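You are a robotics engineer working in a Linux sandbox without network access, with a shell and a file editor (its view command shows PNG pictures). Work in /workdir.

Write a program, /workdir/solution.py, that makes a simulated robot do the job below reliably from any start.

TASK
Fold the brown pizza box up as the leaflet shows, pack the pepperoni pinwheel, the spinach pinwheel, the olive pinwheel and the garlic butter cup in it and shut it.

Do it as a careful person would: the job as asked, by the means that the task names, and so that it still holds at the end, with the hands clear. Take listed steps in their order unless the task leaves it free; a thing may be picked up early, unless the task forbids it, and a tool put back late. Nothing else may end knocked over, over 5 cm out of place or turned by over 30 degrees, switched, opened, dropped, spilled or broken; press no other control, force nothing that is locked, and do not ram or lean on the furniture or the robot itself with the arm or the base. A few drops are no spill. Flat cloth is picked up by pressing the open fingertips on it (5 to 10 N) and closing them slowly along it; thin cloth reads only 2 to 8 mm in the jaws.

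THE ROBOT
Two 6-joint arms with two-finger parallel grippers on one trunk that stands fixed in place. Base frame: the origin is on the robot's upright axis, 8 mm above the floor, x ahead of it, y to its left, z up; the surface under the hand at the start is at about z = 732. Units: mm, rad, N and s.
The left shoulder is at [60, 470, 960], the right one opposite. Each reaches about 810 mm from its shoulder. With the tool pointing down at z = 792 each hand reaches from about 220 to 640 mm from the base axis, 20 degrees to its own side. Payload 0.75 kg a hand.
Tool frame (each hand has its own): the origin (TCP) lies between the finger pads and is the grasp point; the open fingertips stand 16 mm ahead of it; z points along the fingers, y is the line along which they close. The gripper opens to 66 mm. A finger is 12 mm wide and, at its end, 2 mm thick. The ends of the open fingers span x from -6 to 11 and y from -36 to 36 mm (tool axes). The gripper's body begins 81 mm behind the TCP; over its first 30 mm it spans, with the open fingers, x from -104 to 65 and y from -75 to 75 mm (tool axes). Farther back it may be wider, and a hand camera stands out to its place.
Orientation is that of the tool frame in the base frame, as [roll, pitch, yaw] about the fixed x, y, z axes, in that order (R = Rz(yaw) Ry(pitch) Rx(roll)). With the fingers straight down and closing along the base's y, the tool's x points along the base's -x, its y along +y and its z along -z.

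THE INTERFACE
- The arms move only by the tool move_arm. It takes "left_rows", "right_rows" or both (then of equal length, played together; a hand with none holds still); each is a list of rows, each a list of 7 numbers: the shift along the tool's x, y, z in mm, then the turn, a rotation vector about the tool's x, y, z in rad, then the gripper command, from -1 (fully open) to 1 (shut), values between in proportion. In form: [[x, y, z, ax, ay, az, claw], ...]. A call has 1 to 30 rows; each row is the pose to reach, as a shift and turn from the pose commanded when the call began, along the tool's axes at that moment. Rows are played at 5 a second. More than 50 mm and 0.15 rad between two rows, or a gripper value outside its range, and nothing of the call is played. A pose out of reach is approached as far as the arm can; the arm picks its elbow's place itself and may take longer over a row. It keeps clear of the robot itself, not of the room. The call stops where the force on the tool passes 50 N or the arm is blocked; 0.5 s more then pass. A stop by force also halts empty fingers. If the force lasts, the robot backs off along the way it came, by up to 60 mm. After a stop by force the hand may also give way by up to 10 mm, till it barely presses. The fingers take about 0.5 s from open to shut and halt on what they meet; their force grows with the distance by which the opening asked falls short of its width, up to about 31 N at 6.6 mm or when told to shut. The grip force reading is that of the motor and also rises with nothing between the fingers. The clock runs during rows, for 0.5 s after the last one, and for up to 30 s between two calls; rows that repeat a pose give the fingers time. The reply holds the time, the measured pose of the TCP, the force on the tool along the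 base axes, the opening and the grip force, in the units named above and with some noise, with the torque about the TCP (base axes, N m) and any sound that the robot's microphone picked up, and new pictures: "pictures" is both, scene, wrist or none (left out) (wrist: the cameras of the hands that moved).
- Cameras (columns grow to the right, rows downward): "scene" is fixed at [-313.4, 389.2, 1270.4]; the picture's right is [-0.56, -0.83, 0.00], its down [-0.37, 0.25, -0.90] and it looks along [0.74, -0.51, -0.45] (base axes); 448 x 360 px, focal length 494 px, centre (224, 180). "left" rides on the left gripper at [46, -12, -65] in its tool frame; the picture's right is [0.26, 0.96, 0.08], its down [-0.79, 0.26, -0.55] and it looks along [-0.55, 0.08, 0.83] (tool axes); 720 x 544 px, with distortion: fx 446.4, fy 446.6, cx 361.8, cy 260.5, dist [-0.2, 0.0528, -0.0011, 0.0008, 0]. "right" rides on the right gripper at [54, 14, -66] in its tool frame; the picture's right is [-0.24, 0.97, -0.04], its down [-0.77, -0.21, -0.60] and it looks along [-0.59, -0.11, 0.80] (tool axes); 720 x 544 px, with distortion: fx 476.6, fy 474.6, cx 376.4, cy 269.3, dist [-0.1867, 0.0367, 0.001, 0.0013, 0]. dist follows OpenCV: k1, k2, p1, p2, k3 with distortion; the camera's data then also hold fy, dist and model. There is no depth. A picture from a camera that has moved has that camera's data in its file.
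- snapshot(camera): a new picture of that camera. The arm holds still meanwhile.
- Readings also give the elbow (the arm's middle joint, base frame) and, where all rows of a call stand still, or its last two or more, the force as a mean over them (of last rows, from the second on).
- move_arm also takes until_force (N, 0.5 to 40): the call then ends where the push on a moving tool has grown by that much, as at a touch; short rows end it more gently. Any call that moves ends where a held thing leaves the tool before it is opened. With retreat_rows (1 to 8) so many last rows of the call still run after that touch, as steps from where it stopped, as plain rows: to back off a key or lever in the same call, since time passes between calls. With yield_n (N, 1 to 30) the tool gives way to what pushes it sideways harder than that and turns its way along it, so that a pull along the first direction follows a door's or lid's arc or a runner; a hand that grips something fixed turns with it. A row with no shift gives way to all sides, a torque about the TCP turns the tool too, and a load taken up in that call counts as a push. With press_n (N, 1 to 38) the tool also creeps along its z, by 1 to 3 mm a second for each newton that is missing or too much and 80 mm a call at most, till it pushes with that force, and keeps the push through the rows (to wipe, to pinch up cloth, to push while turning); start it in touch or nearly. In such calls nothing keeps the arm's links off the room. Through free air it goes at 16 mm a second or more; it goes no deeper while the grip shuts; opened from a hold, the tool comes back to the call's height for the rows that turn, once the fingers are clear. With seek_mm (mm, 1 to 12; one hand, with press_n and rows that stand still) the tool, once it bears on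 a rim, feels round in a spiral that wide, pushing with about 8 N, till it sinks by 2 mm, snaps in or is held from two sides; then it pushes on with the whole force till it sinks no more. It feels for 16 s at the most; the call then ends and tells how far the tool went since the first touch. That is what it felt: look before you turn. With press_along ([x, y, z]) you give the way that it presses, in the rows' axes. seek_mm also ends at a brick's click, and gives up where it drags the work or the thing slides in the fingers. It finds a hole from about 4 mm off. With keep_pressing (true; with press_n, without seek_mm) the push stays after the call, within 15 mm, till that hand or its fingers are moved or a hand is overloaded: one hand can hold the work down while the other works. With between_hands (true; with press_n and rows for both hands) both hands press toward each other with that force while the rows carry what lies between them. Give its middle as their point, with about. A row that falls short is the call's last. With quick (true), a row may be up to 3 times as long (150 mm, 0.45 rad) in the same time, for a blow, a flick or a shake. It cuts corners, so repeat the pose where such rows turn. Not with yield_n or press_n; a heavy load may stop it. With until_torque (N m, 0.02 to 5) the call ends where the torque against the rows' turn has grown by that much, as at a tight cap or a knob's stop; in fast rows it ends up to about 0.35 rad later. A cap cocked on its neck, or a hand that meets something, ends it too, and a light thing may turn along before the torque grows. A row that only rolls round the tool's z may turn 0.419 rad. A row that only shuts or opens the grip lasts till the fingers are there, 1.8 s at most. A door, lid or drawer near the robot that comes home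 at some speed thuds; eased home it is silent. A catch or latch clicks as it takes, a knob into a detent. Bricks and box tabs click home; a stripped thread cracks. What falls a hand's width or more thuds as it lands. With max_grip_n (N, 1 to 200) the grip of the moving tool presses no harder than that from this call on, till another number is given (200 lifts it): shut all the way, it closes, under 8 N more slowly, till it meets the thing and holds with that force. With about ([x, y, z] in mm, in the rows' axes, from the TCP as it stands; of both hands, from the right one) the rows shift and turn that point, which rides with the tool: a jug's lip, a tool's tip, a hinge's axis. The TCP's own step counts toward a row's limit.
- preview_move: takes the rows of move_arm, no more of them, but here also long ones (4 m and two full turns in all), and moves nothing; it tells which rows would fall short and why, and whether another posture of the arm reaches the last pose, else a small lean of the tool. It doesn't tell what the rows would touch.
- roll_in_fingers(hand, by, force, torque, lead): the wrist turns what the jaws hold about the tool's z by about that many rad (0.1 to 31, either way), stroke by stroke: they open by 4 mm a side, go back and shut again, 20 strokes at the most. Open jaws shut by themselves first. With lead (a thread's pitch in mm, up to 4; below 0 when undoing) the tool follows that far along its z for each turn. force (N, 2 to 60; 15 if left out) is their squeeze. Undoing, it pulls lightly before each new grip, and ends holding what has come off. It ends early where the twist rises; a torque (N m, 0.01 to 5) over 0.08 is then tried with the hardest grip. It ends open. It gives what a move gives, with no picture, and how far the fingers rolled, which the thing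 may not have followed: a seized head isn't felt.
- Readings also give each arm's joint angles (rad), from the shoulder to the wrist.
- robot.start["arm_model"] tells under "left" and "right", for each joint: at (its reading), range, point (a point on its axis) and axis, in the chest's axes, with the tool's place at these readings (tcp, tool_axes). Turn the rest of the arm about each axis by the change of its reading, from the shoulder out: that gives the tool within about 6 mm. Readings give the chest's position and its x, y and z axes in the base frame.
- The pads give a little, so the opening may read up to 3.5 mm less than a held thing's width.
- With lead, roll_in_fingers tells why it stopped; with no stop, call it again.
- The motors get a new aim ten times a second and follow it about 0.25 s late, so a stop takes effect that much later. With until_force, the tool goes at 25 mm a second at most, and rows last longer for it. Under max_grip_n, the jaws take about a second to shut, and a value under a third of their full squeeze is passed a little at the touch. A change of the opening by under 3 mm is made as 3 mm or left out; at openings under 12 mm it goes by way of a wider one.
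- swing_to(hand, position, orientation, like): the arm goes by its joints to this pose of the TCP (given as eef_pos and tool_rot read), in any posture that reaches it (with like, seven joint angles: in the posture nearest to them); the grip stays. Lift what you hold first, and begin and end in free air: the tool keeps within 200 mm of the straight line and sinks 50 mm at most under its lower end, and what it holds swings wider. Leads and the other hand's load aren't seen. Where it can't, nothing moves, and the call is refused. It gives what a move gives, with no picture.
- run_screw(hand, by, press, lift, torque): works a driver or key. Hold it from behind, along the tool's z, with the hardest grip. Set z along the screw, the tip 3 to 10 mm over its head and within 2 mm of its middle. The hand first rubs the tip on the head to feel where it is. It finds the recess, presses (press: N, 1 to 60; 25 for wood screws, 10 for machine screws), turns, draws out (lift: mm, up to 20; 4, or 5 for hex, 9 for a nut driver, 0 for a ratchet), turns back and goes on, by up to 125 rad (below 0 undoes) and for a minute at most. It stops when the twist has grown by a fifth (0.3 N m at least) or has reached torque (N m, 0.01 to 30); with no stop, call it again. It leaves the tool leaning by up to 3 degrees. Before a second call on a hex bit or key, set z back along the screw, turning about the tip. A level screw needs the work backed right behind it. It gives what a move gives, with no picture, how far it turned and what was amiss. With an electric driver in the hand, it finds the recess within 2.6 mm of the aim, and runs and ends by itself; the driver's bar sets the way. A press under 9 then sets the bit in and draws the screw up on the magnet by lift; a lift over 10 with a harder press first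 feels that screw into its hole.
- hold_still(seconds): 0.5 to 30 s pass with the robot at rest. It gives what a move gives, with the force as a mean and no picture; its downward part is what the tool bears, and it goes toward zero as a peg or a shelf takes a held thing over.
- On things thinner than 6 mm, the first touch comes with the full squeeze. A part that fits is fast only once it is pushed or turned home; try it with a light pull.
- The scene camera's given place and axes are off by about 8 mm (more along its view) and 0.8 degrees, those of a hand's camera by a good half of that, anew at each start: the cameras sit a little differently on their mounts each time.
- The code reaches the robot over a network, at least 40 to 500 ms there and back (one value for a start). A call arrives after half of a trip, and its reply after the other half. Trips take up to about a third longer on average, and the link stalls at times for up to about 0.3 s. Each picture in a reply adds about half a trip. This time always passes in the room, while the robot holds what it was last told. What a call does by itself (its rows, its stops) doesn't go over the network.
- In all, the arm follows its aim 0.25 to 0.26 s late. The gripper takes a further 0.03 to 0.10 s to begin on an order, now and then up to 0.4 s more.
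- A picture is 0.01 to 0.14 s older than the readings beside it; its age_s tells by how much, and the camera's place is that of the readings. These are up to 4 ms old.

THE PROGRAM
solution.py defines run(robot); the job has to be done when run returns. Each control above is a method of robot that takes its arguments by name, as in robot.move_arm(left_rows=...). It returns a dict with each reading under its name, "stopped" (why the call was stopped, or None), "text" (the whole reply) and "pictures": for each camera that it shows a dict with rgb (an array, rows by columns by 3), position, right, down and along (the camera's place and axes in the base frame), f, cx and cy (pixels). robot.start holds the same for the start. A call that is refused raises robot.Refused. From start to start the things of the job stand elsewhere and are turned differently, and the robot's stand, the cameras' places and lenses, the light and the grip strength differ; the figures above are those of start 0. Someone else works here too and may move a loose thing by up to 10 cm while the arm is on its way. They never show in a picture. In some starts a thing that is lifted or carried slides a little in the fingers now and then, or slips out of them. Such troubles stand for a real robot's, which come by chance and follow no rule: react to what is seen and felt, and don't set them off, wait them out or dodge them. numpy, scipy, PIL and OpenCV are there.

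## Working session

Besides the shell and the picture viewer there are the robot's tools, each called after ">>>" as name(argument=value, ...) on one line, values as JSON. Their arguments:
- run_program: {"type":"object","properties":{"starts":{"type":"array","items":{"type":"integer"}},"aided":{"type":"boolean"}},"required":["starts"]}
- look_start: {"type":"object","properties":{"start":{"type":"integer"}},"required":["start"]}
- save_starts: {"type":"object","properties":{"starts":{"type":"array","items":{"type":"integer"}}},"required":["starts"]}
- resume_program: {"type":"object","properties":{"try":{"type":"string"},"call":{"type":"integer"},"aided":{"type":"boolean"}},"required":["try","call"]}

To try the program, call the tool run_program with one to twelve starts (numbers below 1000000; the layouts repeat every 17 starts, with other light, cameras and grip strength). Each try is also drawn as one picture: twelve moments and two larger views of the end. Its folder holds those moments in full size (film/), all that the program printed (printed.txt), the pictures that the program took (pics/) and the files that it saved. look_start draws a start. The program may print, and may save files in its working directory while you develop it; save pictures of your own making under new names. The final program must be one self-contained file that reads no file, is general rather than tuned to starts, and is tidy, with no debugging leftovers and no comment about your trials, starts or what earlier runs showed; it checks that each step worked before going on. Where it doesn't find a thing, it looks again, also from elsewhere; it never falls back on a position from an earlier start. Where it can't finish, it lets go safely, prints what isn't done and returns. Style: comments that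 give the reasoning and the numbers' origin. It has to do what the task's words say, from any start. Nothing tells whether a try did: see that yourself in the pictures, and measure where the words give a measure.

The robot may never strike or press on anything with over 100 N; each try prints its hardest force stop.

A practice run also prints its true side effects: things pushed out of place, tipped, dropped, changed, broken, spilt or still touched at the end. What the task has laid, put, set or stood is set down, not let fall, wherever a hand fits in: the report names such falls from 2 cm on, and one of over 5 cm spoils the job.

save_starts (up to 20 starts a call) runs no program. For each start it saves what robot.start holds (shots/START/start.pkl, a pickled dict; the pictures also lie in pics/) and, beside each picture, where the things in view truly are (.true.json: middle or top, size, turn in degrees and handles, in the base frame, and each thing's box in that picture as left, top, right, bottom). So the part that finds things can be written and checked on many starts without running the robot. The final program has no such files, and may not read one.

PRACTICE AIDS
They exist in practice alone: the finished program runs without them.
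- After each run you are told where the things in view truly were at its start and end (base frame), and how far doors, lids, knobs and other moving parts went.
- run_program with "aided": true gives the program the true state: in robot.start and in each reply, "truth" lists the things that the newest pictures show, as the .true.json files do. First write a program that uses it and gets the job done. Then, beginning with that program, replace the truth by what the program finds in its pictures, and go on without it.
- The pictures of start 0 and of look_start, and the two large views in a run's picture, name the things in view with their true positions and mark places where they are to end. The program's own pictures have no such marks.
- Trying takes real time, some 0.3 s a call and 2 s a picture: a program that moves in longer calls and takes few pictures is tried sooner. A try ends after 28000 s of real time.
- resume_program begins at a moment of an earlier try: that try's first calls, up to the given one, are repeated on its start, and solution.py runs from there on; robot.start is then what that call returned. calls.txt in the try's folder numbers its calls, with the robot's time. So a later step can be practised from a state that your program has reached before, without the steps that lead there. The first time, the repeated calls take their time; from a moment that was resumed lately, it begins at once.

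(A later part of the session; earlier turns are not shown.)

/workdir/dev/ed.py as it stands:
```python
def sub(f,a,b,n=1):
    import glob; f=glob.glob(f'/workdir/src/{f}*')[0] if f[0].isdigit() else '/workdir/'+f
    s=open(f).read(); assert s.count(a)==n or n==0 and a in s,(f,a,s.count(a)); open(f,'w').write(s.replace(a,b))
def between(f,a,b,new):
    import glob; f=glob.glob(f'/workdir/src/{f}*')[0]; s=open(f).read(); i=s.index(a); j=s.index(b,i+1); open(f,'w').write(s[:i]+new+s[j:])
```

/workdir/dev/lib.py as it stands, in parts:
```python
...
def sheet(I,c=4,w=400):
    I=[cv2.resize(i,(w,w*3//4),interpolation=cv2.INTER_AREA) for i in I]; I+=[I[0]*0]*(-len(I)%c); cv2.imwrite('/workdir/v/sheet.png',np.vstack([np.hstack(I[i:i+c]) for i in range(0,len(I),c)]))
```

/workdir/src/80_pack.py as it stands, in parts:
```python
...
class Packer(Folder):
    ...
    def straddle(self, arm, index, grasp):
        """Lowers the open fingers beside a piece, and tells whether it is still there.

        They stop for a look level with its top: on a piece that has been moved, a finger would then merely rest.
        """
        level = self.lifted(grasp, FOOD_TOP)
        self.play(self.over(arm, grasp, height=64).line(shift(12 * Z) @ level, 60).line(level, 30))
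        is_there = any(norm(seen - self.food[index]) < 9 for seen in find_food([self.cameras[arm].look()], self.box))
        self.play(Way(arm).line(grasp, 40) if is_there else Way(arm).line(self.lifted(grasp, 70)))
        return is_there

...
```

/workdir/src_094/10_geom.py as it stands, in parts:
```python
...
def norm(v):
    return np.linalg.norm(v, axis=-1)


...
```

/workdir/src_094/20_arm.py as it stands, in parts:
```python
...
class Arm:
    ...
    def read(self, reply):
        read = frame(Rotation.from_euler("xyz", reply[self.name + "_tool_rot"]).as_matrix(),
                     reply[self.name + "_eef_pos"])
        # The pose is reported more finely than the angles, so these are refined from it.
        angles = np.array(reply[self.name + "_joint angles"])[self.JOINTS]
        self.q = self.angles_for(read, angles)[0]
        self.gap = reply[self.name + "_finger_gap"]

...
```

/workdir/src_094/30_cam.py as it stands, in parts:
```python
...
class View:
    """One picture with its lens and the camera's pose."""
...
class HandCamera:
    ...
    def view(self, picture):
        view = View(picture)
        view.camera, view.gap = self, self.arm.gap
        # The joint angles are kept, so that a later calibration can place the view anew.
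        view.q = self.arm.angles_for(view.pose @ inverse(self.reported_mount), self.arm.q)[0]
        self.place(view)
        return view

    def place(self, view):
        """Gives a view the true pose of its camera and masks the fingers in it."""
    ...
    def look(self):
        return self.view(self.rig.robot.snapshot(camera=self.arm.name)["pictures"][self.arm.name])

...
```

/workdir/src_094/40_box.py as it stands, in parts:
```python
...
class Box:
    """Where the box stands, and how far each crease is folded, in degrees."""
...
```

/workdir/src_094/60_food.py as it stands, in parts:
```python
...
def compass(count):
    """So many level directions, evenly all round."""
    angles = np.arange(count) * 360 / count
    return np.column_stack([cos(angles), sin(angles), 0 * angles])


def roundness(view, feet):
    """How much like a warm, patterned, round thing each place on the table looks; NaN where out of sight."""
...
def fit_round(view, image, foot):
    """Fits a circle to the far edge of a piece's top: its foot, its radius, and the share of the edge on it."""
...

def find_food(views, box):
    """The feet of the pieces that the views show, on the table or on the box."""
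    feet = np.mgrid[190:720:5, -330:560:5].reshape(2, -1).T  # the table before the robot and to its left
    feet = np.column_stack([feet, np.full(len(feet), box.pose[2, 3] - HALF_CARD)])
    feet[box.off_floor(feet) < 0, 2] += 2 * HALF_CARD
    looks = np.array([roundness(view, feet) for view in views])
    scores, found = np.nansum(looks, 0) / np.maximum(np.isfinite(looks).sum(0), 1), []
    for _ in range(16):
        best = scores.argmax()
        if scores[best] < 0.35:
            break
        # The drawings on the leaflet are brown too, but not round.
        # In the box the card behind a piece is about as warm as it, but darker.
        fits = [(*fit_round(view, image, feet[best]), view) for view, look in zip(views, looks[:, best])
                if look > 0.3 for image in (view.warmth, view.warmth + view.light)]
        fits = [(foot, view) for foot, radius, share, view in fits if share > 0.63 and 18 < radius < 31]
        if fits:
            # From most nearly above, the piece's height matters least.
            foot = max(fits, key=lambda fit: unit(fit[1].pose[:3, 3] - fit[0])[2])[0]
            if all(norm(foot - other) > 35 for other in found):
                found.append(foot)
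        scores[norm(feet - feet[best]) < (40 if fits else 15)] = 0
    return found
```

>>> run_program(starts=[134,149,226,128,7,215,213,123], aided=true)

```text
start 134: the program ran to its end; ended at 192 s after 94 calls; force stops 0; side effects: none; picture: runs/096_start134/film.png
truly, at the start (base frame, mm): brown pizza box middle [348.0, -289.0, 734.0], turned 164.0 degrees; pepperoni pinwheel middle [554.0, 44.0, 742.0], turned 82.0 degrees; brown pizza box inside top [347.0, -290.0, 736.0], turned 164.0 degrees; spinach pinwheel middle [430.0, 63.0, 742.0], turned 151.0 degrees; olive pinwheel middle [469.0, -36.0, 742.0], turned 133.0 degrees; garlic butter cup middle [325.0, 100.0, 744.0], turned 145.0 degrees; brown pizza box front wall middle [381.0, -171.0, 734.0], turned to -0.0 degrees (shut 90.0, open 0.0); brown pizza box wall top middle [389.0, -144.0, 734.0], turned to -0.0 degrees (shut 90.0, open 0.0); brown pizza box inner wall middle [397.0, -116.0, 734.0], turned to 0.0 degrees (shut 90.0, open 0.0); brown pizza box right front ear middle [269.0, -139.0, 734.0], turned to -0.0 degrees (shut 90.0, open 0.0); brown pizza box left front ear middle [494.0, -203.0, 734.0], turned to -0.0 degrees (shut 90.0, open 0.0); brown pizza box right side middle [235.0, -256.0, 734.0], turned to 0.0 degrees (shut 90.0, open 0.0); brown pizza box left side middle [460.0, -321.0, 734.0], turned to 0.0 degrees (shut 90.0, open 0.0); brown pizza box back wall middle [314.0, -406.0, 734.0], turned to -0.0 degrees (shut 90.0, open 0.0); brown pizza box right back ear middle [201.0, -373.0, 734.0], turned to 0.0 degrees (shut 90.0, open 0.0); brown pizza box left back ear middle [426.0, -438.0, 734.0], turned to 0.0 degrees (shut 90.0, open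 0.0)
truly, at the end (base frame, mm): brown pizza box middle [348.0, -289.0, 734.0], turned 164.0 degrees; pepperoni pinwheel middle [568.0, 482.0, 742.0], turned 124.0 degrees; brown pizza box inside top [347.0, -290.0, 736.0], turned 164.0 degrees; spinach pinwheel middle [487.0, 397.0, 742.0], turned -174.0 degrees; garlic butter cup middle [563.0, 399.0, 744.0], turned -169.0 degrees; brown pizza box back wall middle [314.0, -406.0, 734.0], turned to -0.0 degrees (shut 90.0, open 0.0); brown pizza box left side middle [460.0, -321.0, 734.0], turned to 0.0 degrees (shut 90.0, open 0.0); brown pizza box left back ear middle [426.0, -438.0, 734.0], turned to 0.0 degrees (shut 90.0, open 0.0); brown pizza box right side middle [235.0, -256.0, 734.0], turned to 0.0 degrees (shut 90.0, open 0.0); brown pizza box right back ear middle [201.0, -373.0, 734.0], turned to 0.0 degrees (shut 90.0, open 0.0); brown pizza box front wall middle [381.0, -171.0, 734.0], turned to -0.0 degrees (shut 90.0, open 0.0); brown pizza box wall top middle [389.0, -144.0, 734.0], turned to -0.0 degrees (shut 90.0, open 0.0); brown pizza box left front ear middle [494.0, -203.0, 734.0], turned to -0.0 degrees (shut 90.0, open 0.0); brown pizza box lid middle [281.0, -519.0, 734.0], turned to 0.0 degrees (shut 90.0, open 0.0); brown pizza box right front ear middle [269.0, -139.0, 734.0], turned to -0.0 degrees (shut 90.0, open 0.0); brown pizza box inner wall middle [397.0, -116.0, 734.0], turned to 0.0 degrees (shut 90.0, open 0.0)
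truly, parts that move: brown pizza box front wall turns from 90 (shut) to 0 (open) degrees: -0 at the start, -0 to -0 on the way, -0 at the end; brown pizza box wall top turns from 90 (shut) to 0 (open) degrees: -0 at the start, -0 to -0 on the way, -0 at the end; brown pizza box inner wall turns from 90 (shut) to 0 (open) degrees: 0 at the start, 0 to 0 on the way, 0 at the end; brown pizza box right front ear turns from 90 (shut) to 0 (open) degrees: -0 at the start, -0 to -0 on the way, -0 at the end; brown pizza box left front ear turns from 90 (shut) to 0 (open) degrees: -0 at the start, -0 to -0 on the way, -0 at the end; brown pizza box right side turns from 90 (shut) to 0 (open) degrees: 0 at the start, 0 to 0 on the way, 0 at the end; brown pizza box left side turns from 90 (shut) to 0 (open) degrees: 0 at the start, 0 to 0 on the way, 0 at the end; brown pizza box back wall turns from 90 (shut) to 0 (open) degrees: -0 at the start, -0 to -0 on the way, -0 at the end

start 149: the program ran to its end; ended at 228 s after 121 calls; force stops 0; side effects: none; picture: runs/096_start149/film.png
truly, at the start (base frame, mm): brown pizza box middle [363.0, -160.0, 741.0], turned 168.0 degrees; pepperoni pinwheel middle [622.0, 97.0, 750.0], turned -43.0 degrees; brown pizza box inside top [363.0, -162.0, 743.0], turned 168.0 degrees; spinach pinwheel middle [399.0, 116.0, 750.0], turned -44.0 degrees; olive pinwheel middle [508.0, 143.0, 750.0], turned 52.0 degrees; garlic butter cup middle [587.0, 10.0, 750.0], turned 171.0 degrees; brown pizza box inner wall middle [399.0, 16.0, 741.0], turned to 0.0 degrees (shut 90.0, open 0.0); brown pizza box wall top middle [394.0, -12.0, 741.0], turned to -0.0 degrees (shut 90.0, open 0.0); brown pizza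 box right front ear middle [273.0, -16.0, 741.0], turned to -0.0 degrees (shut 90.0, open 0.0); brown pizza box front wall middle [388.0, -40.0, 741.0], turned to -0.0 degrees (shut 90.0, open 0.0); brown pizza box right side middle [248.0, -136.0, 741.0], turned to 0.0 degrees (shut 90.0, open 0.0); brown pizza box back wall middle [339.0, -280.0, 741.0], turned to -0.0 degrees (shut 90.0, open 0.0); brown pizza box right back ear middle [224.0, -256.0, 741.0], turned to 0.0 degrees (shut 90.0, open 0.0); brown pizza box left front ear middle [503.0, -63.0, 741.0], turned to -0.0 degrees (shut 90.0, open 0.0); brown pizza box left side middle [478.0, -183.0, 741.0], turned to 0.0 degrees (shut 90.0, open 0.0); brown pizza box left back ear middle [453.0, -303.0, 741.0], turned to 0.0 degrees (shut 90.0, open 0.0)
truly, at the end (base frame, mm): brown pizza box middle [363.0, -160.0, 741.0], turned 168.0 degrees; brown pizza box inside top [363.0, -162.0, 743.0], turned 168.0 degrees; spinach pinwheel middle [562.0, 401.0, 750.0], turned -10.0 degrees; garlic butter cup middle [560.0, 481.0, 750.0], turned -147.0 degrees; brown pizza box back wall middle [339.0, -280.0, 741.0], turned to -0.0 degrees (shut 90.0, open 0.0); brown pizza box lid middle [315.0, -394.0, 741.0], turned to 0.0 degrees (shut 90.0, open 0.0); brown pizza box left back ear middle [453.0, -303.0, 741.0], turned to 0.0 degrees (shut 90.0, open 0.0); brown pizza box left lid wing middle [419.0, -419.0, 741.0], turned to 0.0 degrees (shut 90.0, open 0.0); brown pizza box right lid wing middle [209.0, -376.0, 741.0], turned to 0.0 degrees (shut 90.0, open 0.0); brown pizza box right back ear middle [224.0, -256.0, 741.0], turned to 0.0 degrees (shut 90.0, open 0.0); brown pizza box lid flap middle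 [292.0, -504.0, 741.0], turned to 0.0 degrees (shut 90.0, open 0.0); brown pizza box left side middle [478.0, -183.0, 741.0], turned to 0.0 degrees (shut 90.0, open 0.0); brown pizza box right side middle [248.0, -136.0, 741.0], turned to 0.0 degrees (shut 90.0, open 0.0); brown pizza box front wall middle [388.0, -40.0, 741.0], turned to -0.0 degrees (shut 90.0, open 0.0); brown pizza box left front ear middle [503.0, -63.0, 741.0], turned to -0.0 degrees (shut 90.0, open 0.0); pizza box leaflet middle [706.0, -319.0, 872.0], turned -101.0 degrees
truly, parts that move: brown pizza box inner wall turns from 90 (shut) to 0 (open) degrees: 0 at the start, 0 to 0 on the way, 0 at the end; brown pizza box wall top turns from 90 (shut) to 0 (open) degrees: -0 at the start, -0 to -0 on the way, -0 at the end; brown pizza box right front ear turns from 90 (shut) to 0 (open) degrees: -0 at the start, -0 to -0 on the way, -0 at the end; brown pizza box front wall turns from 90 (shut) to 0 (open) degrees: -0 at the start, -0 to -0 on the way, -0 at the end; brown pizza box right side turns from 90 (shut) to 0 (open) degrees: 0 at the start, 0 to 0 on the way, 0 at the end; brown pizza box back wall turns from 90 (shut) to 0 (open) degrees: -0 at the start, -0 to -0 on the way, -0 at the end; brown pizza box right back ear turns from 90 (shut) to 0 (open) degrees: 0 at the start, 0 to 0 on the way, 0 at the end; brown pizza box left front ear turns from 90 (shut) to 0 (open) degrees: -0 at the start, -0 to -0 on the way, -0 at the end

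start 226: the program ran to its end; ended at 185 s after 90 calls; force stops 0; side effects: none; picture: runs/096_start226/film.png
truly, at the start (base frame, mm): brown pizza box middle [326.0, -90.0, 751.0], turned -173.0 degrees; pepperoni pinwheel middle [278.0, 136.0, 760.0], turned 138.0 degrees; brown pizza box inside top [326.0, -92.0, 753.0], turned -173.0 degrees; spinach pinwheel middle [554.0, 134.0, 760.0], turned -94.0 degrees; olive pinwheel middle [535.0, -58.0, 760.0], turned 17.0 degrees; garlic butter cup middle [529.0, 31.0, 760.0], turned -4.0 degrees; brown pizza box inner wall middle [306.0, 88.0, 751.0], turned to 0.0 degrees (shut 90.0, open 0.0); brown pizza box back wall middle [340.0, -212.0, 751.0], turned to -0.0 degrees (shut 90.0, open 0.0); brown pizza box wall top middle [309.0, 60.0, 751.0], turned to -0.0 degrees (shut 90.0, open 0.0); brown pizza box front wall middle [312.0, 31.0, 751.0], turned to -0.0 degrees (shut 90.0, open 0.0); brown pizza box right side middle [210.0, -104.0, 751.0], turned to -0.0 degrees (shut 90.0, open 0.0); brown pizza box right back ear middle [224.0, -225.0, 751.0], turned to 0.0 degrees (shut 90.0, open 0.0); brown pizza box left side middle [442.0, -77.0, 751.0], turned to 0.0 degrees (shut 90.0, open 0.0); brown pizza box left back ear middle [456.0, -198.0, 751.0], turned to 0.0 degrees (shut 90.0, open 0.0); brown pizza box left front ear middle [428.0, 45.0, 751.0], turned to -0.0 degrees (shut 90.0, open 0.0); brown pizza box right front ear middle [196.0, 18.0, 751.0], turned to -0.0 degrees (shut 90.0, open 0.0)
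truly, at the end (base frame, mm): brown pizza box middle [326.0, -90.0, 751.0], turned -173.0 degrees; pepperoni pinwheel middle [576.0, 392.0, 760.0], turned -174.0 degrees; brown pizza box inside top [326.0, -92.0, 753.0], turned -173.0 degrees; spinach pinwheel middle [497.0, 391.0, 760.0], turned -69.0 degrees; garlic butter cup middle [575.0, 475.0, 760.0], turned 39.0 degrees; brown pizza box lid middle [353.0, -328.0, 751.0], turned to 0.0 degrees (shut 90.0, open 0.0); brown pizza box right lid wing middle [247.0, -344.0, 751.0], turned to 0.0 degrees (shut 90.0, open 0.0); brown pizza box lid flap middle [366.0, -440.0, 751.0], turned to 0.0 degrees (shut 90.0, open 0.0); brown pizza box left lid wing middle [460.0, -319.0, 751.0], turned to 0.0 degrees (shut 90.0, open 0.0); brown pizza box back wall middle [340.0, -212.0, 751.0], turned to -0.0 degrees (shut 90.0, open 0.0); brown pizza box right back ear middle [224.0, -225.0, 751.0], turned to 0.0 degrees (shut 90.0, open 0.0); brown pizza box left back ear middle [456.0, -198.0, 751.0], turned to 0.0 degrees (shut 90.0, open 0.0); brown pizza box inner wall middle [306.0, 88.0, 751.0], turned to 0.0 degrees (shut 90.0, open 0.0); brown pizza box right side middle [210.0, -104.0, 751.0], turned to -0.0 degrees (shut 90.0, open 0.0); brown pizza box wall top middle [309.0, 60.0, 751.0], turned to -0.0 degrees (shut 90.0, open 0.0); brown pizza box left side middle [442.0, -77.0, 751.0], turned to 0.0 degrees (shut 90.0, open 0.0)
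truly, parts that move: brown pizza box inner wall turns from 90 (shut) to 0 (open) degrees: 0 at the start, 0 to 0 on the way, 0 at the end; brown pizza box back wall turns from 90 (shut) to 0 (open) degrees: -0 at the start, -0 to -0 on the way, -0 at the end; brown pizza box wall top turns from 90 (shut) to 0 (open) degrees: -0 at the start, -0 to -0 on the way, -0 at the end; brown pizza box front wall turns from 90 (shut) to 0 (open) degrees: -0 at the start, -0 to -0 on the way, -0 at the end; brown pizza box right side turns from 90 (shut) to 0 (open) degrees: -0 at the start, -0 to -0 on the way, -0 at the end; brown pizza box right back ear turns from 90 (shut) to 0 (open) degrees: 0 at the start, 0 to 0 on the way, 0 at the end; brown pizza box left side turns from 90 (shut) to 0 (open) degrees: 0 at the start, 0 to 0 on the way, 0 at the end; brown pizza box left back ear turns from 90 (shut) to 0 (open) degrees: 0 at the start, 0 to 0 on the way, 0 at the end

start 128: the program ran to its end; ended at 270 s after 136 calls; force stops 0; side effects: none; picture: runs/096_start128/film.png
truly, at the start (base frame, mm): brown pizza box middle [334.0, -162.0, 737.0], turned 173.0 degrees; pepperoni pinwheel middle [374.0, 196.0, 746.0], turned 135.0 degrees; brown pizza box inside top [334.0, -164.0, 738.0], turned 173.0 degrees; spinach pinwheel middle [471.0, 130.0, 746.0], turned 127.0 degrees; olive pinwheel middle [370.0, 91.0, 746.0], turned -8.0 degrees; garlic butter cup middle [543.0, 130.0, 745.0], turned 93.0 degrees; brown pizza box front wall middle [350.0, -41.0, 737.0], turned to -0.0 degrees (shut 90.0, open 0.0); brown pizza box wall top middle [353.0, -12.0, 737.0], turned to -0.0 degrees (shut 90.0, open 0.0); brown pizza box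 inner wall middle [357.0, 16.0, 737.0], turned to 0.0 degrees (shut 90.0, open 0.0); brown pizza box right side middle [218.0, -147.0, 737.0], turned to -0.0 degrees (shut 90.0, open 0.0); brown pizza box left side middle [450.0, -177.0, 737.0], turned to 0.0 degrees (shut 90.0, open 0.0); brown pizza box left front ear middle [466.0, -55.0, 737.0], turned to -0.0 degrees (shut 90.0, open 0.0); brown pizza box back wall middle [318.0, -283.0, 737.0], turned to -0.0 degrees (shut 90.0, open 0.0); brown pizza box right back ear middle [202.0, -268.0, 737.0], turned to 0.0 degrees (shut 90.0, open 0.0); brown pizza box left back ear middle [434.0, -298.0, 737.0], turned to 0.0 degrees (shut 90.0, open 0.0); brown pizza box lid middle [303.0, -399.0, 737.0], turned to 0.0 degrees (shut 90.0, open 0.0)
truly, at the end (base frame, mm): brown pizza box middle [334.0, -162.0, 737.0], turned 173.0 degrees; pepperoni pinwheel middle [572.0, 389.0, 746.0], turned 167.0 degrees; brown pizza box inside top [334.0, -164.0, 738.0], turned 173.0 degrees; spinach pinwheel middle [411.0, 391.0, 746.0], turned 155.0 degrees; olive pinwheel middle [490.0, 389.0, 746.0], turned 35.0 degrees; garlic butter cup middle [572.0, 472.0, 745.0], turned 129.0 degrees; brown pizza box back wall middle [318.0, -283.0, 737.0], turned to -0.0 degrees (shut 90.0, open 0.0); brown pizza box lid middle [303.0, -399.0, 737.0], turned to 0.0 degrees (shut 90.0, open 0.0); brown pizza box left back ear middle [434.0, -298.0, 737.0], turned to 0.0 degrees (shut 90.0, open 0.0); brown pizza box left lid wing middle [409.0, -416.0, 737.0], turned to 0.0 degrees (shut 90.0, open 0.0); brown pizza box right lid wing middle [197.0, -389.0, 737.0], turned to 0.0 degrees (shut 90.0, open 0.0); brown pizza box right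 back ear middle [202.0, -268.0, 737.0], turned to 0.0 degrees (shut 90.0, open 0.0); brown pizza box lid flap middle [289.0, -511.0, 737.0], turned to 0.0 degrees (shut 90.0, open 0.0); brown pizza box left side middle [450.0, -177.0, 737.0], turned to 0.0 degrees (shut 90.0, open 0.0); brown pizza box right side middle [218.0, -147.0, 737.0], turned to -0.0 degrees (shut 90.0, open 0.0); brown pizza box front wall middle [350.0, -41.0, 737.0], turned to -0.0 degrees (shut 90.0, open 0.0)
truly, parts that move: brown pizza box front wall turns from 90 (shut) to 0 (open) degrees: -0 at the start, -0 to -0 on the way, -0 at the end; brown pizza box wall top turns from 90 (shut) to 0 (open) degrees: -0 at the start, -0 to -0 on the way, -0 at the end; brown pizza box inner wall turns from 90 (shut) to 0 (open) degrees: 0 at the start, 0 to 0 on the way, 0 at the end; brown pizza box right side turns from 90 (shut) to 0 (open) degrees: -0 at the start, -0 to -0 on the way, -0 at the end; brown pizza box left side turns from 90 (shut) to 0 (open) degrees: 0 at the start, 0 to 0 on the way, 0 at the end; brown pizza box left front ear turns from 90 (shut) to 0 (open) degrees: -0 at the start, -0 to -0 on the way, -0 at the end; brown pizza box back wall turns from 90 (shut) to 0 (open) degrees: -0 at the start, -0 to -0 on the way, -0 at the end; brown pizza box right back ear turns from 90 (shut) to 0 (open) degrees: 0 at the start, 0 to 0 on the way, 0 at the end

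start 7: the program ran to its end; ended at 216 s after 97 calls; force stops 0; side effects: none; picture: runs/096_start7/film.png
truly, at the start (base frame, mm): brown pizza box middle [450.0, -235.0, 743.0], turned 176.0 degrees; pepperoni pinwheel middle [432.0, 153.0, 752.0], turned 10.0 degrees; brown pizza box inside top [450.0, -237.0, 745.0], turned 176.0 degrees; spinach pinwheel middle [550.0, 144.0, 752.0], turned 178.0 degrees; olive pinwheel middle [624.0, 138.0, 752.0], turned 91.0 degrees; garlic butter cup middle [331.0, 94.0, 752.0], turned -84.0 degrees; brown pizza box right side middle [333.0, -227.0, 743.0], turned to 0.0 degrees (shut 90.0, open 0.0); brown pizza box back wall middle [441.0, -357.0, 743.0], turned to -0.0 degrees (shut 90.0, open 0.0); brown pizza box front wall middle [459.0, -113.0, 743.0], turned to -0.0 degrees (shut 90.0, open 0.0); brown pizza box left side middle [567.0, -244.0, 743.0], turned to 0.0 degrees (shut 90.0, open 0.0); brown pizza box right back ear middle [325.0, -348.0, 743.0], turned to 0.0 degrees (shut 90.0, open 0.0); brown pizza box right front ear middle [342.0, -105.0, 743.0], turned to -0.0 degrees (shut 90.0, open 0.0); brown pizza box wall top middle [461.0, -85.0, 743.0], turned to -0.0 degrees (shut 90.0, open 0.0); brown pizza box left back ear middle [558.0, -365.0, 743.0], turned to 0.0 degrees (shut 90.0, open 0.0); brown pizza box inner wall middle [463.0, -56.0, 743.0], turned to 0.0 degrees (shut 90.0, open 0.0); brown pizza box left front ear middle [576.0, -122.0, 743.0], turned to -0.0 degrees (shut 90.0, open 0.0)
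truly, at the end (base frame, mm): brown pizza box middle [450.0, -235.0, 743.0], turned 176.0 degrees; pepperoni pinwheel middle [492.0, 396.0, 752.0], turned 40.0 degrees; brown pizza box inside top [450.0, -237.0, 745.0], turned 176.0 degrees; spinach pinwheel middle [413.0, 397.0, 752.0], turned -160.0 degrees; olive pinwheel middle [571.0, 481.0, 752.0], turned 123.0 degrees; garlic butter cup middle [573.0, 396.0, 752.0], turned -38.0 degrees; brown pizza box right back ear middle [325.0, -348.0, 743.0], turned to 0.0 degrees (shut 90.0, open 0.0); brown pizza box back wall middle [441.0, -357.0, 743.0], turned to -0.0 degrees (shut 90.0, open 0.0); brown pizza box right side middle [333.0, -227.0, 743.0], turned to 0.0 degrees (shut 90.0, open 0.0); brown pizza box right lid wing middle [326.0, -470.0, 743.0], turned to 0.0 degrees (shut 90.0, open 0.0); brown pizza box lid middle [433.0, -474.0, 743.0], turned to 0.0 degrees (shut 90.0, open 0.0); brown pizza box left back ear middle [558.0, -365.0, 743.0], turned to 0.0 degrees (shut 90.0, open 0.0); brown pizza box right front ear middle [342.0, -105.0, 743.0], turned to -0.0 degrees (shut 90.0, open 0.0); brown pizza box left side middle [567.0, -244.0, 743.0], turned to 0.0 degrees (shut 90.0, open 0.0); brown pizza box left lid wing middle [539.0, -485.0, 743.0], turned to 0.0 degrees (shut 90.0, open 0.0); brown pizza box front wall middle [459.0, -113.0, 743.0], turned to -0.0 degrees (shut 90.0, open 0.0)
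truly, parts that move: brown pizza box right side turns from 90 (shut) to 0 (open) degrees: 0 at the start, 0 to 0 on the way, 0 at the end; brown pizza box back wall turns from 90 (shut) to 0 (open) degrees: -0 at the start, -0 to -0 on the way, -0 at the end; brown pizza box front wall turns from 90 (shut) to 0 (open) degrees: -0 at the start, -0 to -0 on the way, -0 at the end; brown pizza box left side turns from 90 (shut) to 0 (open) degrees: 0 at the start, 0 to 0 on the way, 0 at the end; brown pizza box right back ear turns from 90 (shut) to 0 (open) degrees: 0 at the start, 0 to 0 on the way, 0 at the end; brown pizza box right front ear turns from 90 (shut) to 0 (open) degrees: -0 at the start, -0 to -0 on the way, -0 at the end; brown pizza box wall top turns from 90 (shut) to 0 (open) degrees: -0 at the start, -0 to -0 on the way, -0 at the end; brown pizza box left back ear turns from 90 (shut) to 0 (open) degrees: 0 at the start, 0 to 0 on the way, 0 at the end

start 215: the program ran to its end; ended at 207 s after 94 calls; force stops 0; side effects: none; picture: runs/096_start215/film.png
truly, at the start (base frame, mm): brown pizza box middle [291.0, -163.0, 732.0], turned -179.0 degrees; pepperoni pinwheel middle [449.0, 191.0, 740.0], turned 29.0 degrees; brown pizza box inside top [292.0, -164.0, 733.0], turned -179.0 degrees; spinach pinwheel middle [525.0, 41.0, 740.0], turned -83.0 degrees; olive pinwheel middle [384.0, 157.0, 740.0], turned -150.0 degrees; brown pizza box inner wall middle [290.0, 17.0, 732.0], turned to 0.0 degrees (shut 90.0, open 0.0); brown pizza box left front ear middle [407.0, -39.0, 732.0], turned to -0.0 degrees (shut 90.0, open 0.0); brown pizza box wall top middle [290.0, -11.0, 732.0], turned to -0.0 degrees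 (shut 90.0, open 0.0); brown pizza box front wall middle [290.0, -40.0, 732.0], turned to -0.0 degrees (shut 90.0, open 0.0); brown pizza box left side middle [409.0, -161.0, 732.0], turned to 0.0 degrees (shut 90.0, open 0.0); brown pizza box back wall middle [293.0, -285.0, 732.0], turned to -0.0 degrees (shut 90.0, open 0.0); brown pizza box left back ear middle [410.0, -283.0, 732.0], turned to 0.0 degrees (shut 90.0, open 0.0); pizza box leaflet middle [611.0, -264.0, 863.0], turned -87.0 degrees; brown pizza box lid middle [294.0, -402.0, 732.0], turned to 0.0 degrees (shut 90.0, open 0.0); brown pizza box left lid wing middle [401.0, -404.0, 732.0], turned to 0.0 degrees (shut 90.0, open 0.0)
truly, at the end (base frame, mm): brown pizza box middle [291.0, -163.0, 732.0], turned -179.0 degrees; brown pizza box inside top [292.0, -164.0, 733.0], turned -179.0 degrees; spinach pinwheel middle [569.0, 480.0, 740.0], turned -40.0 degrees; garlic butter cup middle [567.0, 396.0, 741.0], turned 2.0 degrees; brown pizza box back wall middle [293.0, -285.0, 732.0], turned to -0.0 degrees (shut 90.0, open 0.0); brown pizza box left back ear middle [410.0, -283.0, 732.0], turned to 0.0 degrees (shut 90.0, open 0.0); brown pizza box lid middle [294.0, -402.0, 732.0], turned to 0.0 degrees (shut 90.0, open 0.0); brown pizza box left lid wing middle [401.0, -404.0, 732.0], turned to 0.0 degrees (shut 90.0, open 0.0); brown pizza box left side middle [409.0, -161.0, 732.0], turned to 0.0 degrees (shut 90.0, open 0.0); brown pizza box right back ear middle [176.0, -285.0, 732.0], turned to 0.0 degrees (shut 90.0, open 0.0); brown pizza box right lid wing middle [187.0, -406.0, 732.0], turned to 0.0 degrees (shut 90.0, open 0.0); brown pizza box lid flap middle [295.0, -514.0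, 732.0], turned to 0.0 degrees (shut 90.0, open 0.0); pizza box leaflet middle [611.0, -264.0, 863.0], turned -87.0 degrees; brown pizza box right side middle [174.0, -164.0, 732.0], turned to 0.0 degrees (shut 90.0, open 0.0); brown pizza box front wall middle [290.0, -40.0, 732.0], turned to -0.0 degrees (shut 90.0, open 0.0); brown pizza box left front ear middle [407.0, -39.0, 732.0], turned to -0.0 degrees (shut 90.0, open 0.0)
truly, parts that move: brown pizza box inner wall turns from 90 (shut) to 0 (open) degrees: 0 at the start, 0 to 0 on the way, 0 at the end; brown pizza box left front ear turns from 90 (shut) to 0 (open) degrees: -0 at the start, -0 to -0 on the way, -0 at the end; brown pizza box wall top turns from 90 (shut) to 0 (open) degrees: -0 at the start, -0 to -0 on the way, -0 at the end; brown pizza box front wall turns from 90 (shut) to 0 (open) degrees: -0 at the start, -0 to -0 on the way, -0 at the end; brown pizza box left side turns from 90 (shut) to 0 (open) degrees: 0 at the start, 0 to 0 on the way, 0 at the end; brown pizza box back wall turns from 90 (shut) to 0 (open) degrees: -0 at the start, -0 to -0 on the way, -0 at the end; brown pizza box left back ear turns from 90 (shut) to 0 (open) degrees: 0 at the start, 0 to 0 on the way, 0 at the end; brown pizza box lid turns from 90 (shut) to 0 (open) degrees: 0 at the start, 0 to 0 on the way, 0 at the end

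start 213: the program ran to its end; ended at 469 s after 234 calls; force stops 0; side effects: none; picture: runs/096_start213/film.png
truly, at the start (base frame, mm): brown pizza box middle [334.0, -162.0, 737.0], turned 173.0 degrees; pepperoni pinwheel middle [374.0, 196.0, 746.0], turned 135.0 degrees; brown pizza box inside top [334.0, -164.0, 738.0], turned 173.0 degrees; spinach pinwheel middle [471.0, 130.0, 746.0], turned 127.0 degrees; olive pinwheel middle [370.0, 91.0, 746.0], turned -8.0 degrees; garlic butter cup middle [543.0, 130.0, 745.0], turned 93.0 degrees; brown pizza box front wall middle [349.0, -41.0, 737.0], turned to -0.0 degrees (shut 90.0, open 0.0); brown pizza box wall top middle [353.0, -12.0, 737.0], turned to -0.0 degrees (shut 90.0, open 0.0); brown pizza box inner wall middle [357.0, 16.0, 737.0], turned to 0.0 degrees (shut 90.0, open 0.0); brown pizza box right front ear middle [233.0, -25.0, 737.0], turned to -0.0 degrees (shut 90.0, open 0.0); brown pizza box left front ear middle [466.0, -55.0, 737.0], turned to -0.0 degrees (shut 90.0, open 0.0); brown pizza box left side middle [450.0, -177.0, 737.0], turned to 0.0 degrees (shut 90.0, open 0.0); brown pizza box back wall middle [318.0, -283.0, 737.0], turned to -0.0 degrees (shut 90.0, open 0.0); brown pizza box left back ear middle [434.0, -298.0, 737.0], turned to 0.0 degrees (shut 90.0, open 0.0); brown pizza box lid middle [303.0, -399.0, 737.0], turned to 0.0 degrees (shut 90.0, open 0.0); brown pizza box left lid wing middle [409.0, -416.0, 737.0], turned to 0.0 degrees (shut 90.0, open 0.0)
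truly, at the end (base frame, mm): brown pizza box middle [334.0, -162.0, 737.0], turned 173.0 degrees; pepperoni pinwheel middle [572.0, 391.0, 746.0], turned 168.0 degrees; brown pizza box inside top [334.0, -164.0, 738.0], turned 173.0 degrees; spinach pinwheel middle [411.0, 391.0, 746.0], turned 154.0 degrees; olive pinwheel middle [492.0, 389.0, 746.0], turned 32.0 degrees; garlic butter cup middle [571.0, 472.0, 745.0], turned 128.0 degrees; brown pizza box back wall middle [318.0, -283.0, 737.0], turned to -0.0 degrees (shut 90.0, open 0.0); brown pizza box lid middle [303.0, -399.0, 737.0], turned to 0.0 degrees (shut 90.0, open 0.0); brown pizza box left back ear middle [434.0, -298.0, 737.0], turned to 0.0 degrees (shut 90.0, open 0.0); brown pizza box left lid wing middle [409.0, -416.0, 737.0], turned to 0.0 degrees (shut 90.0, open 0.0); brown pizza box right lid wing middle [197.0, -389.0, 737.0], turned to 0.0 degrees (shut 90.0, open 0.0); brown pizza box right back ear middle [202.0, -268.0, 737.0], turned to 0.0 degrees (shut 90.0, open 0.0); brown pizza box lid flap middle [289.0, -511.0, 737.0], turned to 0.0 degrees (shut 90.0, open 0.0); brown pizza box left side middle [450.0, -177.0, 737.0], turned to 0.0 degrees (shut 90.0, open 0.0); brown pizza box right side middle [218.0, -147.0, 737.0], turned to -0.0 degrees (shut 90.0, open 0.0); brown pizza box front wall middle [349.0, -41.0, 737.0], turned to -0.0 degrees (shut 90.0, open 0.0)
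truly, parts that move: brown pizza box front wall turns from 90 (shut) to 0 (open) degrees: -0 at the start, -0 to -0 on the way, -0 at the end; brown pizza box wall top turns from 90 (shut) to 0 (open) degrees: -0 at the start, -0 to -0 on the way, -0 at the end; brown pizza box inner wall turns from 90 (shut) to 0 (open) degrees: 0 at the start, 0 to 0 on the way, 0 at the end; brown pizza box right front ear turns from 90 (shut) to 0 (open) degrees: -0 at the start, -0 to -0 on the way, -0 at the end; brown pizza box left front ear turns from 90 (shut) to 0 (open) degrees: -0 at the start, -0 to -0 on the way, -0 at the end; brown pizza box left side turns from 90 (shut) to 0 (open) degrees: 0 at the start, 0 to 0 on the way, 0 at the end; brown pizza box back wall turns from 90 (shut) to 0 (open) degrees: -0 at the start, -0 to -0 on the way, -0 at the end; brown pizza box left back ear turns from 90 (shut) to 0 (open) degrees: 0 at the start, 0 to 0 on the way, 0 at the end

start 123: the program ran to its end; ended at 220 s after 108 calls; force stops 0; side effects: none; picture: runs/096_start123/film.png
truly, at the start (base frame, mm): brown pizza box middle [421.0, -136.0, 745.0], turned -170.0 degrees; pepperoni pinwheel middle [293.0, 83.0, 753.0], turned 144.0 degrees; brown pizza box inside top [421.0, -138.0, 747.0], turned -170.0 degrees; spinach pinwheel middle [373.0, 191.0, 753.0], turned 77.0 degrees; olive pinwheel middle [643.0, 177.0, 753.0], turned -59.0 degrees; garlic butter cup middle [454.0, 173.0, 754.0], turned -47.0 degrees; brown pizza box right front ear middle [285.0, -35.0, 745.0], turned to -0.0 degrees (shut 90.0, open 0.0); brown pizza box right side middle [306.0, -156.0, 745.0], turned to 0.0 degrees (shut 90.0, open 0.0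); brown pizza box front wall middle [401.0, -16.0, 745.0], turned to -0.0 degrees (shut 90.0, open 0.0); brown pizza box wall top middle [396.0, 13.0, 745.0], turned to -0.0 degrees (shut 90.0, open 0.0); brown pizza box inner wall middle [391.0, 41.0, 745.0], turned to 0.0 degrees (shut 90.0, open 0.0); brown pizza box right back ear middle [326.0, -276.0, 745.0], turned to 0.0 degrees (shut 90.0, open 0.0); brown pizza box back wall middle [442.0, -257.0, 745.0], turned to -0.0 degrees (shut 90.0, open 0.0); brown pizza box left front ear middle [516.0, 4.0, 745.0], turned to -0.0 degrees (shut 90.0, open 0.0); brown pizza box left side middle [537.0, -116.0, 745.0], turned to 0.0 degrees (shut 90.0, open 0.0); brown pizza box left back ear middle [557.0, -237.0, 745.0], turned to 0.0 degrees (shut 90.0, open 0.0)
truly, at the end (base frame, mm): brown pizza box middle [421.0, -136.0, 745.0], turned -170.0 degrees; pepperoni pinwheel middle [486.0, 398.0, 753.0], turned -175.0 degrees; brown pizza box inside top [421.0, -138.0, 747.0], turned -170.0 degrees; spinach pinwheel middle [567.0, 399.0, 753.0], turned 110.0 degrees; olive pinwheel middle [564.0, 482.0, 753.0], turned -31.0 degrees; garlic butter cup middle [401.0, 398.0, 754.0], turned -22.0 degrees; brown pizza box right back ear middle [326.0, -276.0, 745.0], turned to 0.0 degrees (shut 90.0, open 0.0); brown pizza box right lid wing middle [356.0, -393.0, 745.0], turned to 0.0 degrees (shut 90.0, open 0.0); brown pizza box back wall middle [442.0, -257.0, 745.0], turned to -0.0 degrees (shut 90.0, open 0.0); brown pizza box lid middle [461.0, -372.0, 745.0], turned to 0.0 degrees (shut 90.0, open 0.0); brown pizza box right side middle [306.0, -156.0, 745.0], turned to 0.0 degrees (shut 90.0, open 0.0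); brown pizza box lid flap middle [480.0, -483.0, 745.0], turned to 0.0 degrees (shut 90.0, open 0.0); brown pizza box left lid wing middle [568.0, -357.0, 745.0], turned to 0.0 degrees (shut 90.0, open 0.0); brown pizza box left back ear middle [557.0, -237.0, 745.0], turned to 0.0 degrees (shut 90.0, open 0.0); brown pizza box left side middle [537.0, -116.0, 745.0], turned to 0.0 degrees (shut 90.0, open 0.0); brown pizza box inner wall middle [391.0, 41.0, 745.0], turned to 0.0 degrees (shut 90.0, open 0.0)
truly, parts that move: brown pizza box right front ear turns from 90 (shut) to 0 (open) degrees: -0 at the start, -0 to -0 on the way, -0 at the end; brown pizza box right side turns from 90 (shut) to 0 (open) degrees: 0 at the start, 0 to 0 on the way, 0 at the end; brown pizza box front wall turns from 90 (shut) to 0 (open) degrees: -0 at the start, -0 to -0 on the way, -0 at the end; brown pizza box wall top turns from 90 (shut) to 0 (open) degrees: -0 at the start, -0 to -0 on the way, -0 at the end; brown pizza box inner wall turns from 90 (shut) to 0 (open) degrees: 0 at the start, 0 to 0 on the way, 0 at the end; brown pizza box right back ear turns from 90 (shut) to 0 (open) degrees: 0 at the start, 0 to 0 on the way, 0 at the end; brown pizza box back wall turns from 90 (shut) to 0 (open) degrees: -0 at the start, -0 to -0 on the way, -0 at the end; brown pizza box left front ear turns from 90 (shut) to 0 (open) degrees: -0 at the start, -0 to -0 on the way, -0 at the end
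```

```bash
cd /workdir; cat > dev/t_close.py <<'E'
import glob,pickle,sys
exec(''.join(open(f).read() for f in sorted(glob.glob('/workdir/src/*.py'))))
np.set_printoptions(precision=2,suppress=True,linewidth=200)
def load(f):
    d=pickle.load(open(f,'rb')); V=[]
    for pic,pose,blind,arm in d['views']:
        v=View(pic); v.pose=pose; v.blind=np.uint8(255)*blind; v.pic=pic; V.append(v)
    return d,V,Box(d['pose0'],d['ang0'])
def cases(pat):
    for r in sorted(glob.glob('/workdir/runs/'+pat)):
        prev=None
        for f in sorted(glob.glob(r+'/w*_food.pkl')):
            d=pickle.load(open(f,'rb')); h=d['views'][-1][1][2,3]-d['pose0'][2,3]
            if len(d['views'])==1 and h<112 and prev:
                d,V,b=load(f); pd,PV,_=load(prev); F=find_food(PV,b)
                aim=V[0].pose[:3,3]+95*V[0].pose[:3,2]
                if F:
                    foot=min(F,key=lambda p:norm(p-aim))
                    if norm(foot+18*Z-V[0].pose[:3,3])<118: yield f.split('start')[1][:-9],V[0],PV,b,foot,d
            prev=f
if __name__=='__main__':
    for n,v,PV,b,foot,d in cases(sys.argv[1]):
        F=find_food([v],b); e=min([norm(p-foot) for p in F],default=99)
        fits=[fit_round(v,im,foot) for im in (v.warmth,v.warmth+v.light)]
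        if e>4 or '-a' in sys.argv: print(n,'e%.1f'%e,'round',roundness(v,foot[None]),*['(%.1f r%.1f s%.2f)'%(norm(f-foot),r,s) for f,r,s in fits])
E
python3 dev/t_close.py '096*' | head -50
```

```text
123/w0056 e99.0 round [-0.04] (9.5 r26.6 s0.03) (0.7 r36.4 s0.03)
128/w0051 e99.0 round [nan] (0.5 r25.7 s0.97) (0.6 r25.1 s1.00)
128/w0060 e99.0 round [nan] (0.3 r25.7 s0.94) (0.4 r25.2 s1.00)
128/w0069 e99.0 round [nan] (0.7 r25.8 s0.97) (0.6 r25.1 s1.00)
128/w0078 e99.0 round [nan] (0.6 r25.7 s0.91) (0.5 r25.1 s1.00)
128/w0087 e99.0 round [nan] (0.5 r25.8 s0.97) (0.6 r25.1 s1.00)
149/w0074 e99.0 round [0.94] (1.9 r23.8 s0.59) (4.7 r22.6 s0.41)
213/w0051 e99.0 round [nan] (0.6 r25.6 s0.93) (0.1 r24.8 s0.87)
213/w0060 e99.0 round [nan] (0.6 r25.5 s0.96) (0.1 r24.7 s0.90)
213/w0069 e99.0 round [nan] (0.3 r25.5 s0.96) (0.3 r24.8 s0.83)
213/w0078 e99.0 round [nan] (0.4 r25.5 s0.96) (0.4 r24.8 s0.89)
213/w0087 e99.0 round [nan] (0.4 r25.5 s0.97) (0.4 r24.8 s0.84)
213/w0096 e99.0 round [nan] (0.4 r25.6 s0.97) (0.1 r24.9 s0.96)
213/w0105 e99.0 round [nan] (0.8 r25.6 s0.97) (0.6 r24.8 s0.90)
213/w0114 e99.0 round [nan] (0.5 r25.6 s0.94) (0.2 r24.9 s0.88)
213/w0123 e99.0 round [nan] (0.5 r25.6 s1.00) (0.1 r24.9 s0.93)
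213/w0132 e99.0 round [nan] (0.6 r25.6 s0.96) (0.2 r24.8 s0.90)
213/w0158 e99.0 round [nan] (0.4 r25.6 s0.94) (0.1 r24.8 s0.94)
213/w0167 e99.0 round [nan] (0.6 r25.6 s0.93) (0.3 r24.8 s0.90)
213/w0176 e99.0 round [nan] (0.8 r25.7 s0.97) (0.4 r24.9 s0.84)
213/w0185 e99.0 round [nan] (0.7 r25.5 s0.97) (0.4 r24.8 s0.90)
```

```bash
cd /workdir && cat > dev/t_close2.py <<'E'
__name__='x'; exec(open('/workdir/dev/t_close.py').read())
def sc(v,foot): return max([s for f,r,s in (fit_round(v,im,foot) for im in (v.warmth,v.warmth+v.light)) if norm(f-foot)<9 and 18<r<31],default=0)
S=[];N={k:[] for k in (12,16,20,30,45)}; ims=[]
for n,v,PV,b,foot,d in cases(sys.argv[1]):
    S.append((round(sc(v,foot),2),n))
    if S[-1][0]<.75: ims+=[cv2.resize(x.pic['rgb'][...,::-1],(420,317)) for x in (PV[-1],v)]
    if S[-1][0]>.3:
        for k in N: N[k]+=[sc(v,foot+k*o) for o in compass(8)]
print(len(S),sorted(S)[:8])
for k in N: print(k,np.percentile(N[k],[50,90,99,100]))
cv2.imwrite('/workdir/v/sheet.png',np.vstack([np.hstack(ims[i:i+2]) for i in range(0,min(len(ims),6),2)]))
E
python3 dev/t_close2.py '096*'; ./lg 096_123 '^.5[0-9]' '^.6[0-9]' 170 | head -14
```

```text
54 [(0, '123/w0056'), (np.float64(0.53), '149/w0083'), (np.float64(0.59), '149/w0074'), (np.float64(0.78), '226/w0064'), (np.float64(0.79), '149/w0046'), (np.float64(0.8), '7/w0071'), (np.float64(0.8), '7/w0085'), (np.float64(0.81), '213/w0208')]
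12 [0.   0.   0.15 0.47]
16 [0.   0.03 0.2  0.22]
20 [0.   0.06 0.21 0.26]
30 [0.   0.08 0.16 0.24]
45 [0.   0.04 0.15 0.33]
[50 118s] P find_piece:1665 l[215 508 66] d[0.5 0.8 2.1] F[9 -1 -2] g66.0/0.1 | 421 -136 745 yaw 10
[51] FOOD 1v [571 396]spi[0.2 -1.7]
[52 120s] P find_piece:1664 r[-102 -182 167] d[-1 0 -1] F[-5 -2 -1] g66.0/0.0
[53 124s] P find_piece:1665 l[-96 257 63] d[0.1 -0.3 -0.1] F[-3 5 0] g66.0/0.0
[54] FOOD 1v [293 85]pep[-0.6 1]
[55 127s] P straddle:1743 l[-90 240 17] d[-0.1 1 0.1] F[1 -2 3] g66.0/0.1
[56] FOOD 1v
[57 129s] P straddle:1745 l[-90 240 69] d[-0.6 0.3 0.1] F[-1 1 -2] g66.0/0.1
[58 130s] P find_piece:1664 r[-102 -182 168] d[-1 0.1 -0.4] F[-4 -2 -2] g66.0/0.0
[59 132s] P find_piece:1665 l[-97 258 65] d[0.1 0 1.5] F[3 -6 -1] g66.0/0.1
[60] FOOD 1v [349 111]pep[-2.3 -0.5]
```

View /workdir/v/sheet.png

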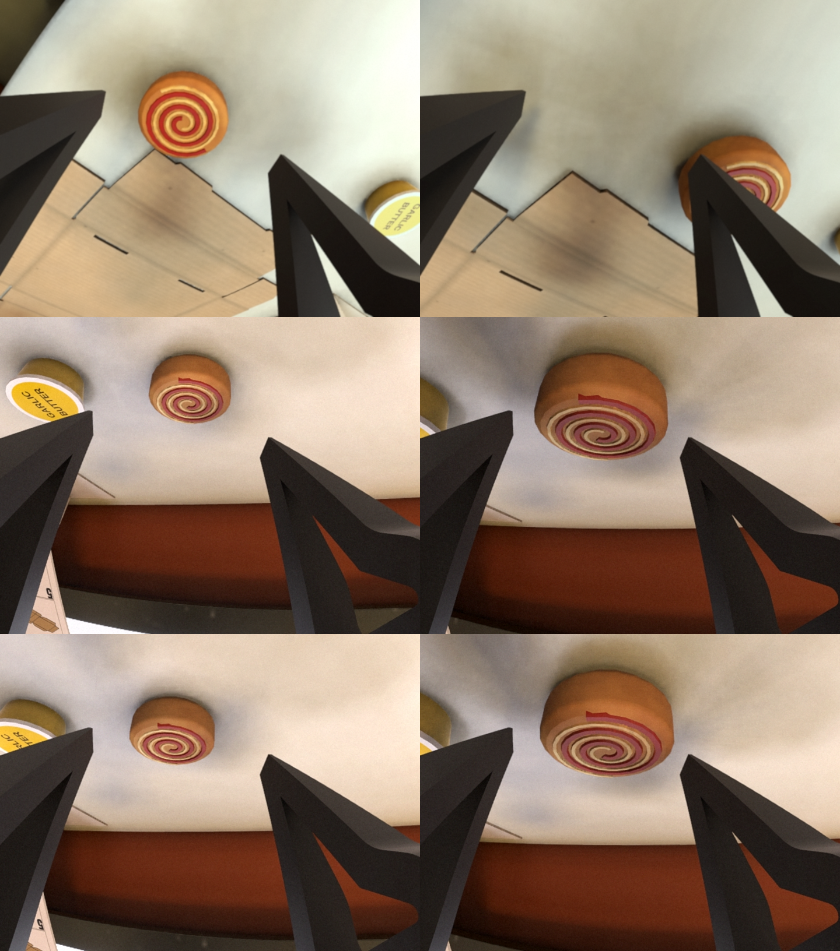

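```bash
cd /workdir && python3 - <<'E'
exec(open('/workdir/dev/ed.py').read())
sub('60','''def find_food(views, box):''','''def circles(view, foot, least):
    """The feet of the fits near a place that are of a piece's size and have at least this share of the edge."""
    # In the box the card behind a piece is about as warm as it, but darker.
    fits = [fit_round(view, image, foot) for image in (view.warmth, view.warmth + view.light)]
    return [foot for foot, radius, share in fits if share > least and 18 < radius < 31]


def lies_at(view, foot):
    """Whether a piece is still at a place. The share is over a half even from aslant, and else under a third."""
    return any(norm(seen - foot) < 9 for seen in circles(view, foot, 0.36))


def find_food(views, box):''')
between('60','        # In the box the card behind a piece is about as warm as it, but darker.\n        fits = [(*fit','        if fits:','''        fits = [(foot, view) for view, look in zip(views, looks[:, best]) if look > 0.3
                for foot in circles(view, feet[best], 0.63)]
''')
sub('80','''        is_there = any(norm(seen - self.food[index]) < 9 for seen in find_food([self.cameras[arm].look()], self.box))
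''','''        is_there = lies_at(self.cameras[arm].look(), self.food[index])
''')
E
sed -n 48,90p src/60_food.py; grep -n "def straddle" -A32 src/80_pack.py; awk 'length>120' src/*.py; python3 dev/t_close.py '096*' | wc -l
```

```text
def circles(view, foot, least):
    """The feet of the fits near a place that are of a piece's size and have at least this share of the edge."""
    # In the box the card behind a piece is about as warm as it, but darker.
    fits = [fit_round(view, image, foot) for image in (view.warmth, view.warmth + view.light)]
    return [foot for foot, radius, share in fits if share > least and 18 < radius < 31]


def lies_at(view, foot):
    """Whether a piece is still at a place. The share is over a half even from aslant, and else under a third."""
    return any(norm(seen - foot) < 9 for seen in circles(view, foot, 0.36))


def find_food(views, box):
    """The feet of the pieces that the views show, on the table or on the box."""
    feet = np.mgrid[190:720:5, -330:560:5].reshape(2, -1).T  # the table before the robot and to its left
    feet = np.column_stack([feet, np.full(len(feet), box.pose[2, 3] - HALF_CARD)])
    feet[box.off_floor(feet) < 0, 2] += 2 * HALF_CARD
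    looks = np.array([roundness(view, feet) for view in views])
    scores, found = np.nansum(looks, 0) / np.maximum(np.isfinite(looks).sum(0), 1), []
    for _ in range(16):
        best = scores.argmax()
        if scores[best] < 0.35:
            break
        # The drawings on the leaflet are brown too, but not round.
        fits = [(foot, view) for view, look in zip(views, looks[:, best]) if look > 0.3
                for foot in circles(view, feet[best], 0.63)]
        if fits:
            # From most nearly above, the piece's height matters least.
            foot = max(fits, key=lambda fit: unit(fit[1].pose[:3, 3] - fit[0])[2])[0]
            if all(norm(foot - other) > 35 for other in found):
                found.append(foot)
        scores[norm(feet - feet[best]) < (40 if fits else 15)] = 0
    return found


114:    def straddle(self, arm, index, grasp):
115-        """Lowers the open fingers beside a piece, and tells whether it is still there.
116-
117-        They stop for a look level with its top: on a piece that has been moved, a finger would then merely rest.
118-        """
119-        level = self.lifted(grasp, FOOD_TOP)
120-        self.play(self.over(arm, grasp, height=64).line(shift(12 * Z) @ level, 60).line(level, 30))
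121-        is_there = lies_at(self.cameras[arm].look(), self.food[index])
122-        self.play(Way(arm).line(grasp, 40) if is_there else Way(arm).line(self.lifted(grasp, 70)))
123-        return is_there
124-
125-    def carry(self, arm, index, grasp, route):
126-        """Takes a piece along a route and sets it down. Gives the pose where the hand parted from it."""
127-        if not self.straddle(arm, index, grasp):
128-            return grasp
129-        self.play(Way(arm).stay(1, opening=0).stay(4), max_grip_n=GENTLE_GRIP)
130-        width = arm.gap
131-
132-        def is_lost():  # the jaws go on shutting
133-            return arm.gap < max(35, width - 6)
134-
135-        try:
136-            for pose in route:
137-                if not is_lost():
138-                    level = abs(pose[2, 3] - Way(arm).end[2, 3]) < 15
139-                    self.play(Way(arm).line(pose, 150 if level else 45), is_lost=is_lost)
140-        except Failed:  # the piece goes back to where it lay, rather than being let fall
141-            self.rig.anchor()
142-            self.play(self.over(arm, grasp, 0, 65).line(grasp, 45), is_lost=is_lost)
143-        parted = Way(arm).end
144-        self.play(Way(arm).stay(1, opening=OPEN).stay(2).line(self.lifted(parted, 70)))
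145-        return parted
146-
21
```

```bash
cd /workdir && cat src/*.py > solution.py && python3 -c "import solution" && rm -rf src_097 && cp -r src src_097; md5sum solution.py
```

```text
b1626e6c52d76dce449f1c1fff8996e1  solution.py
```

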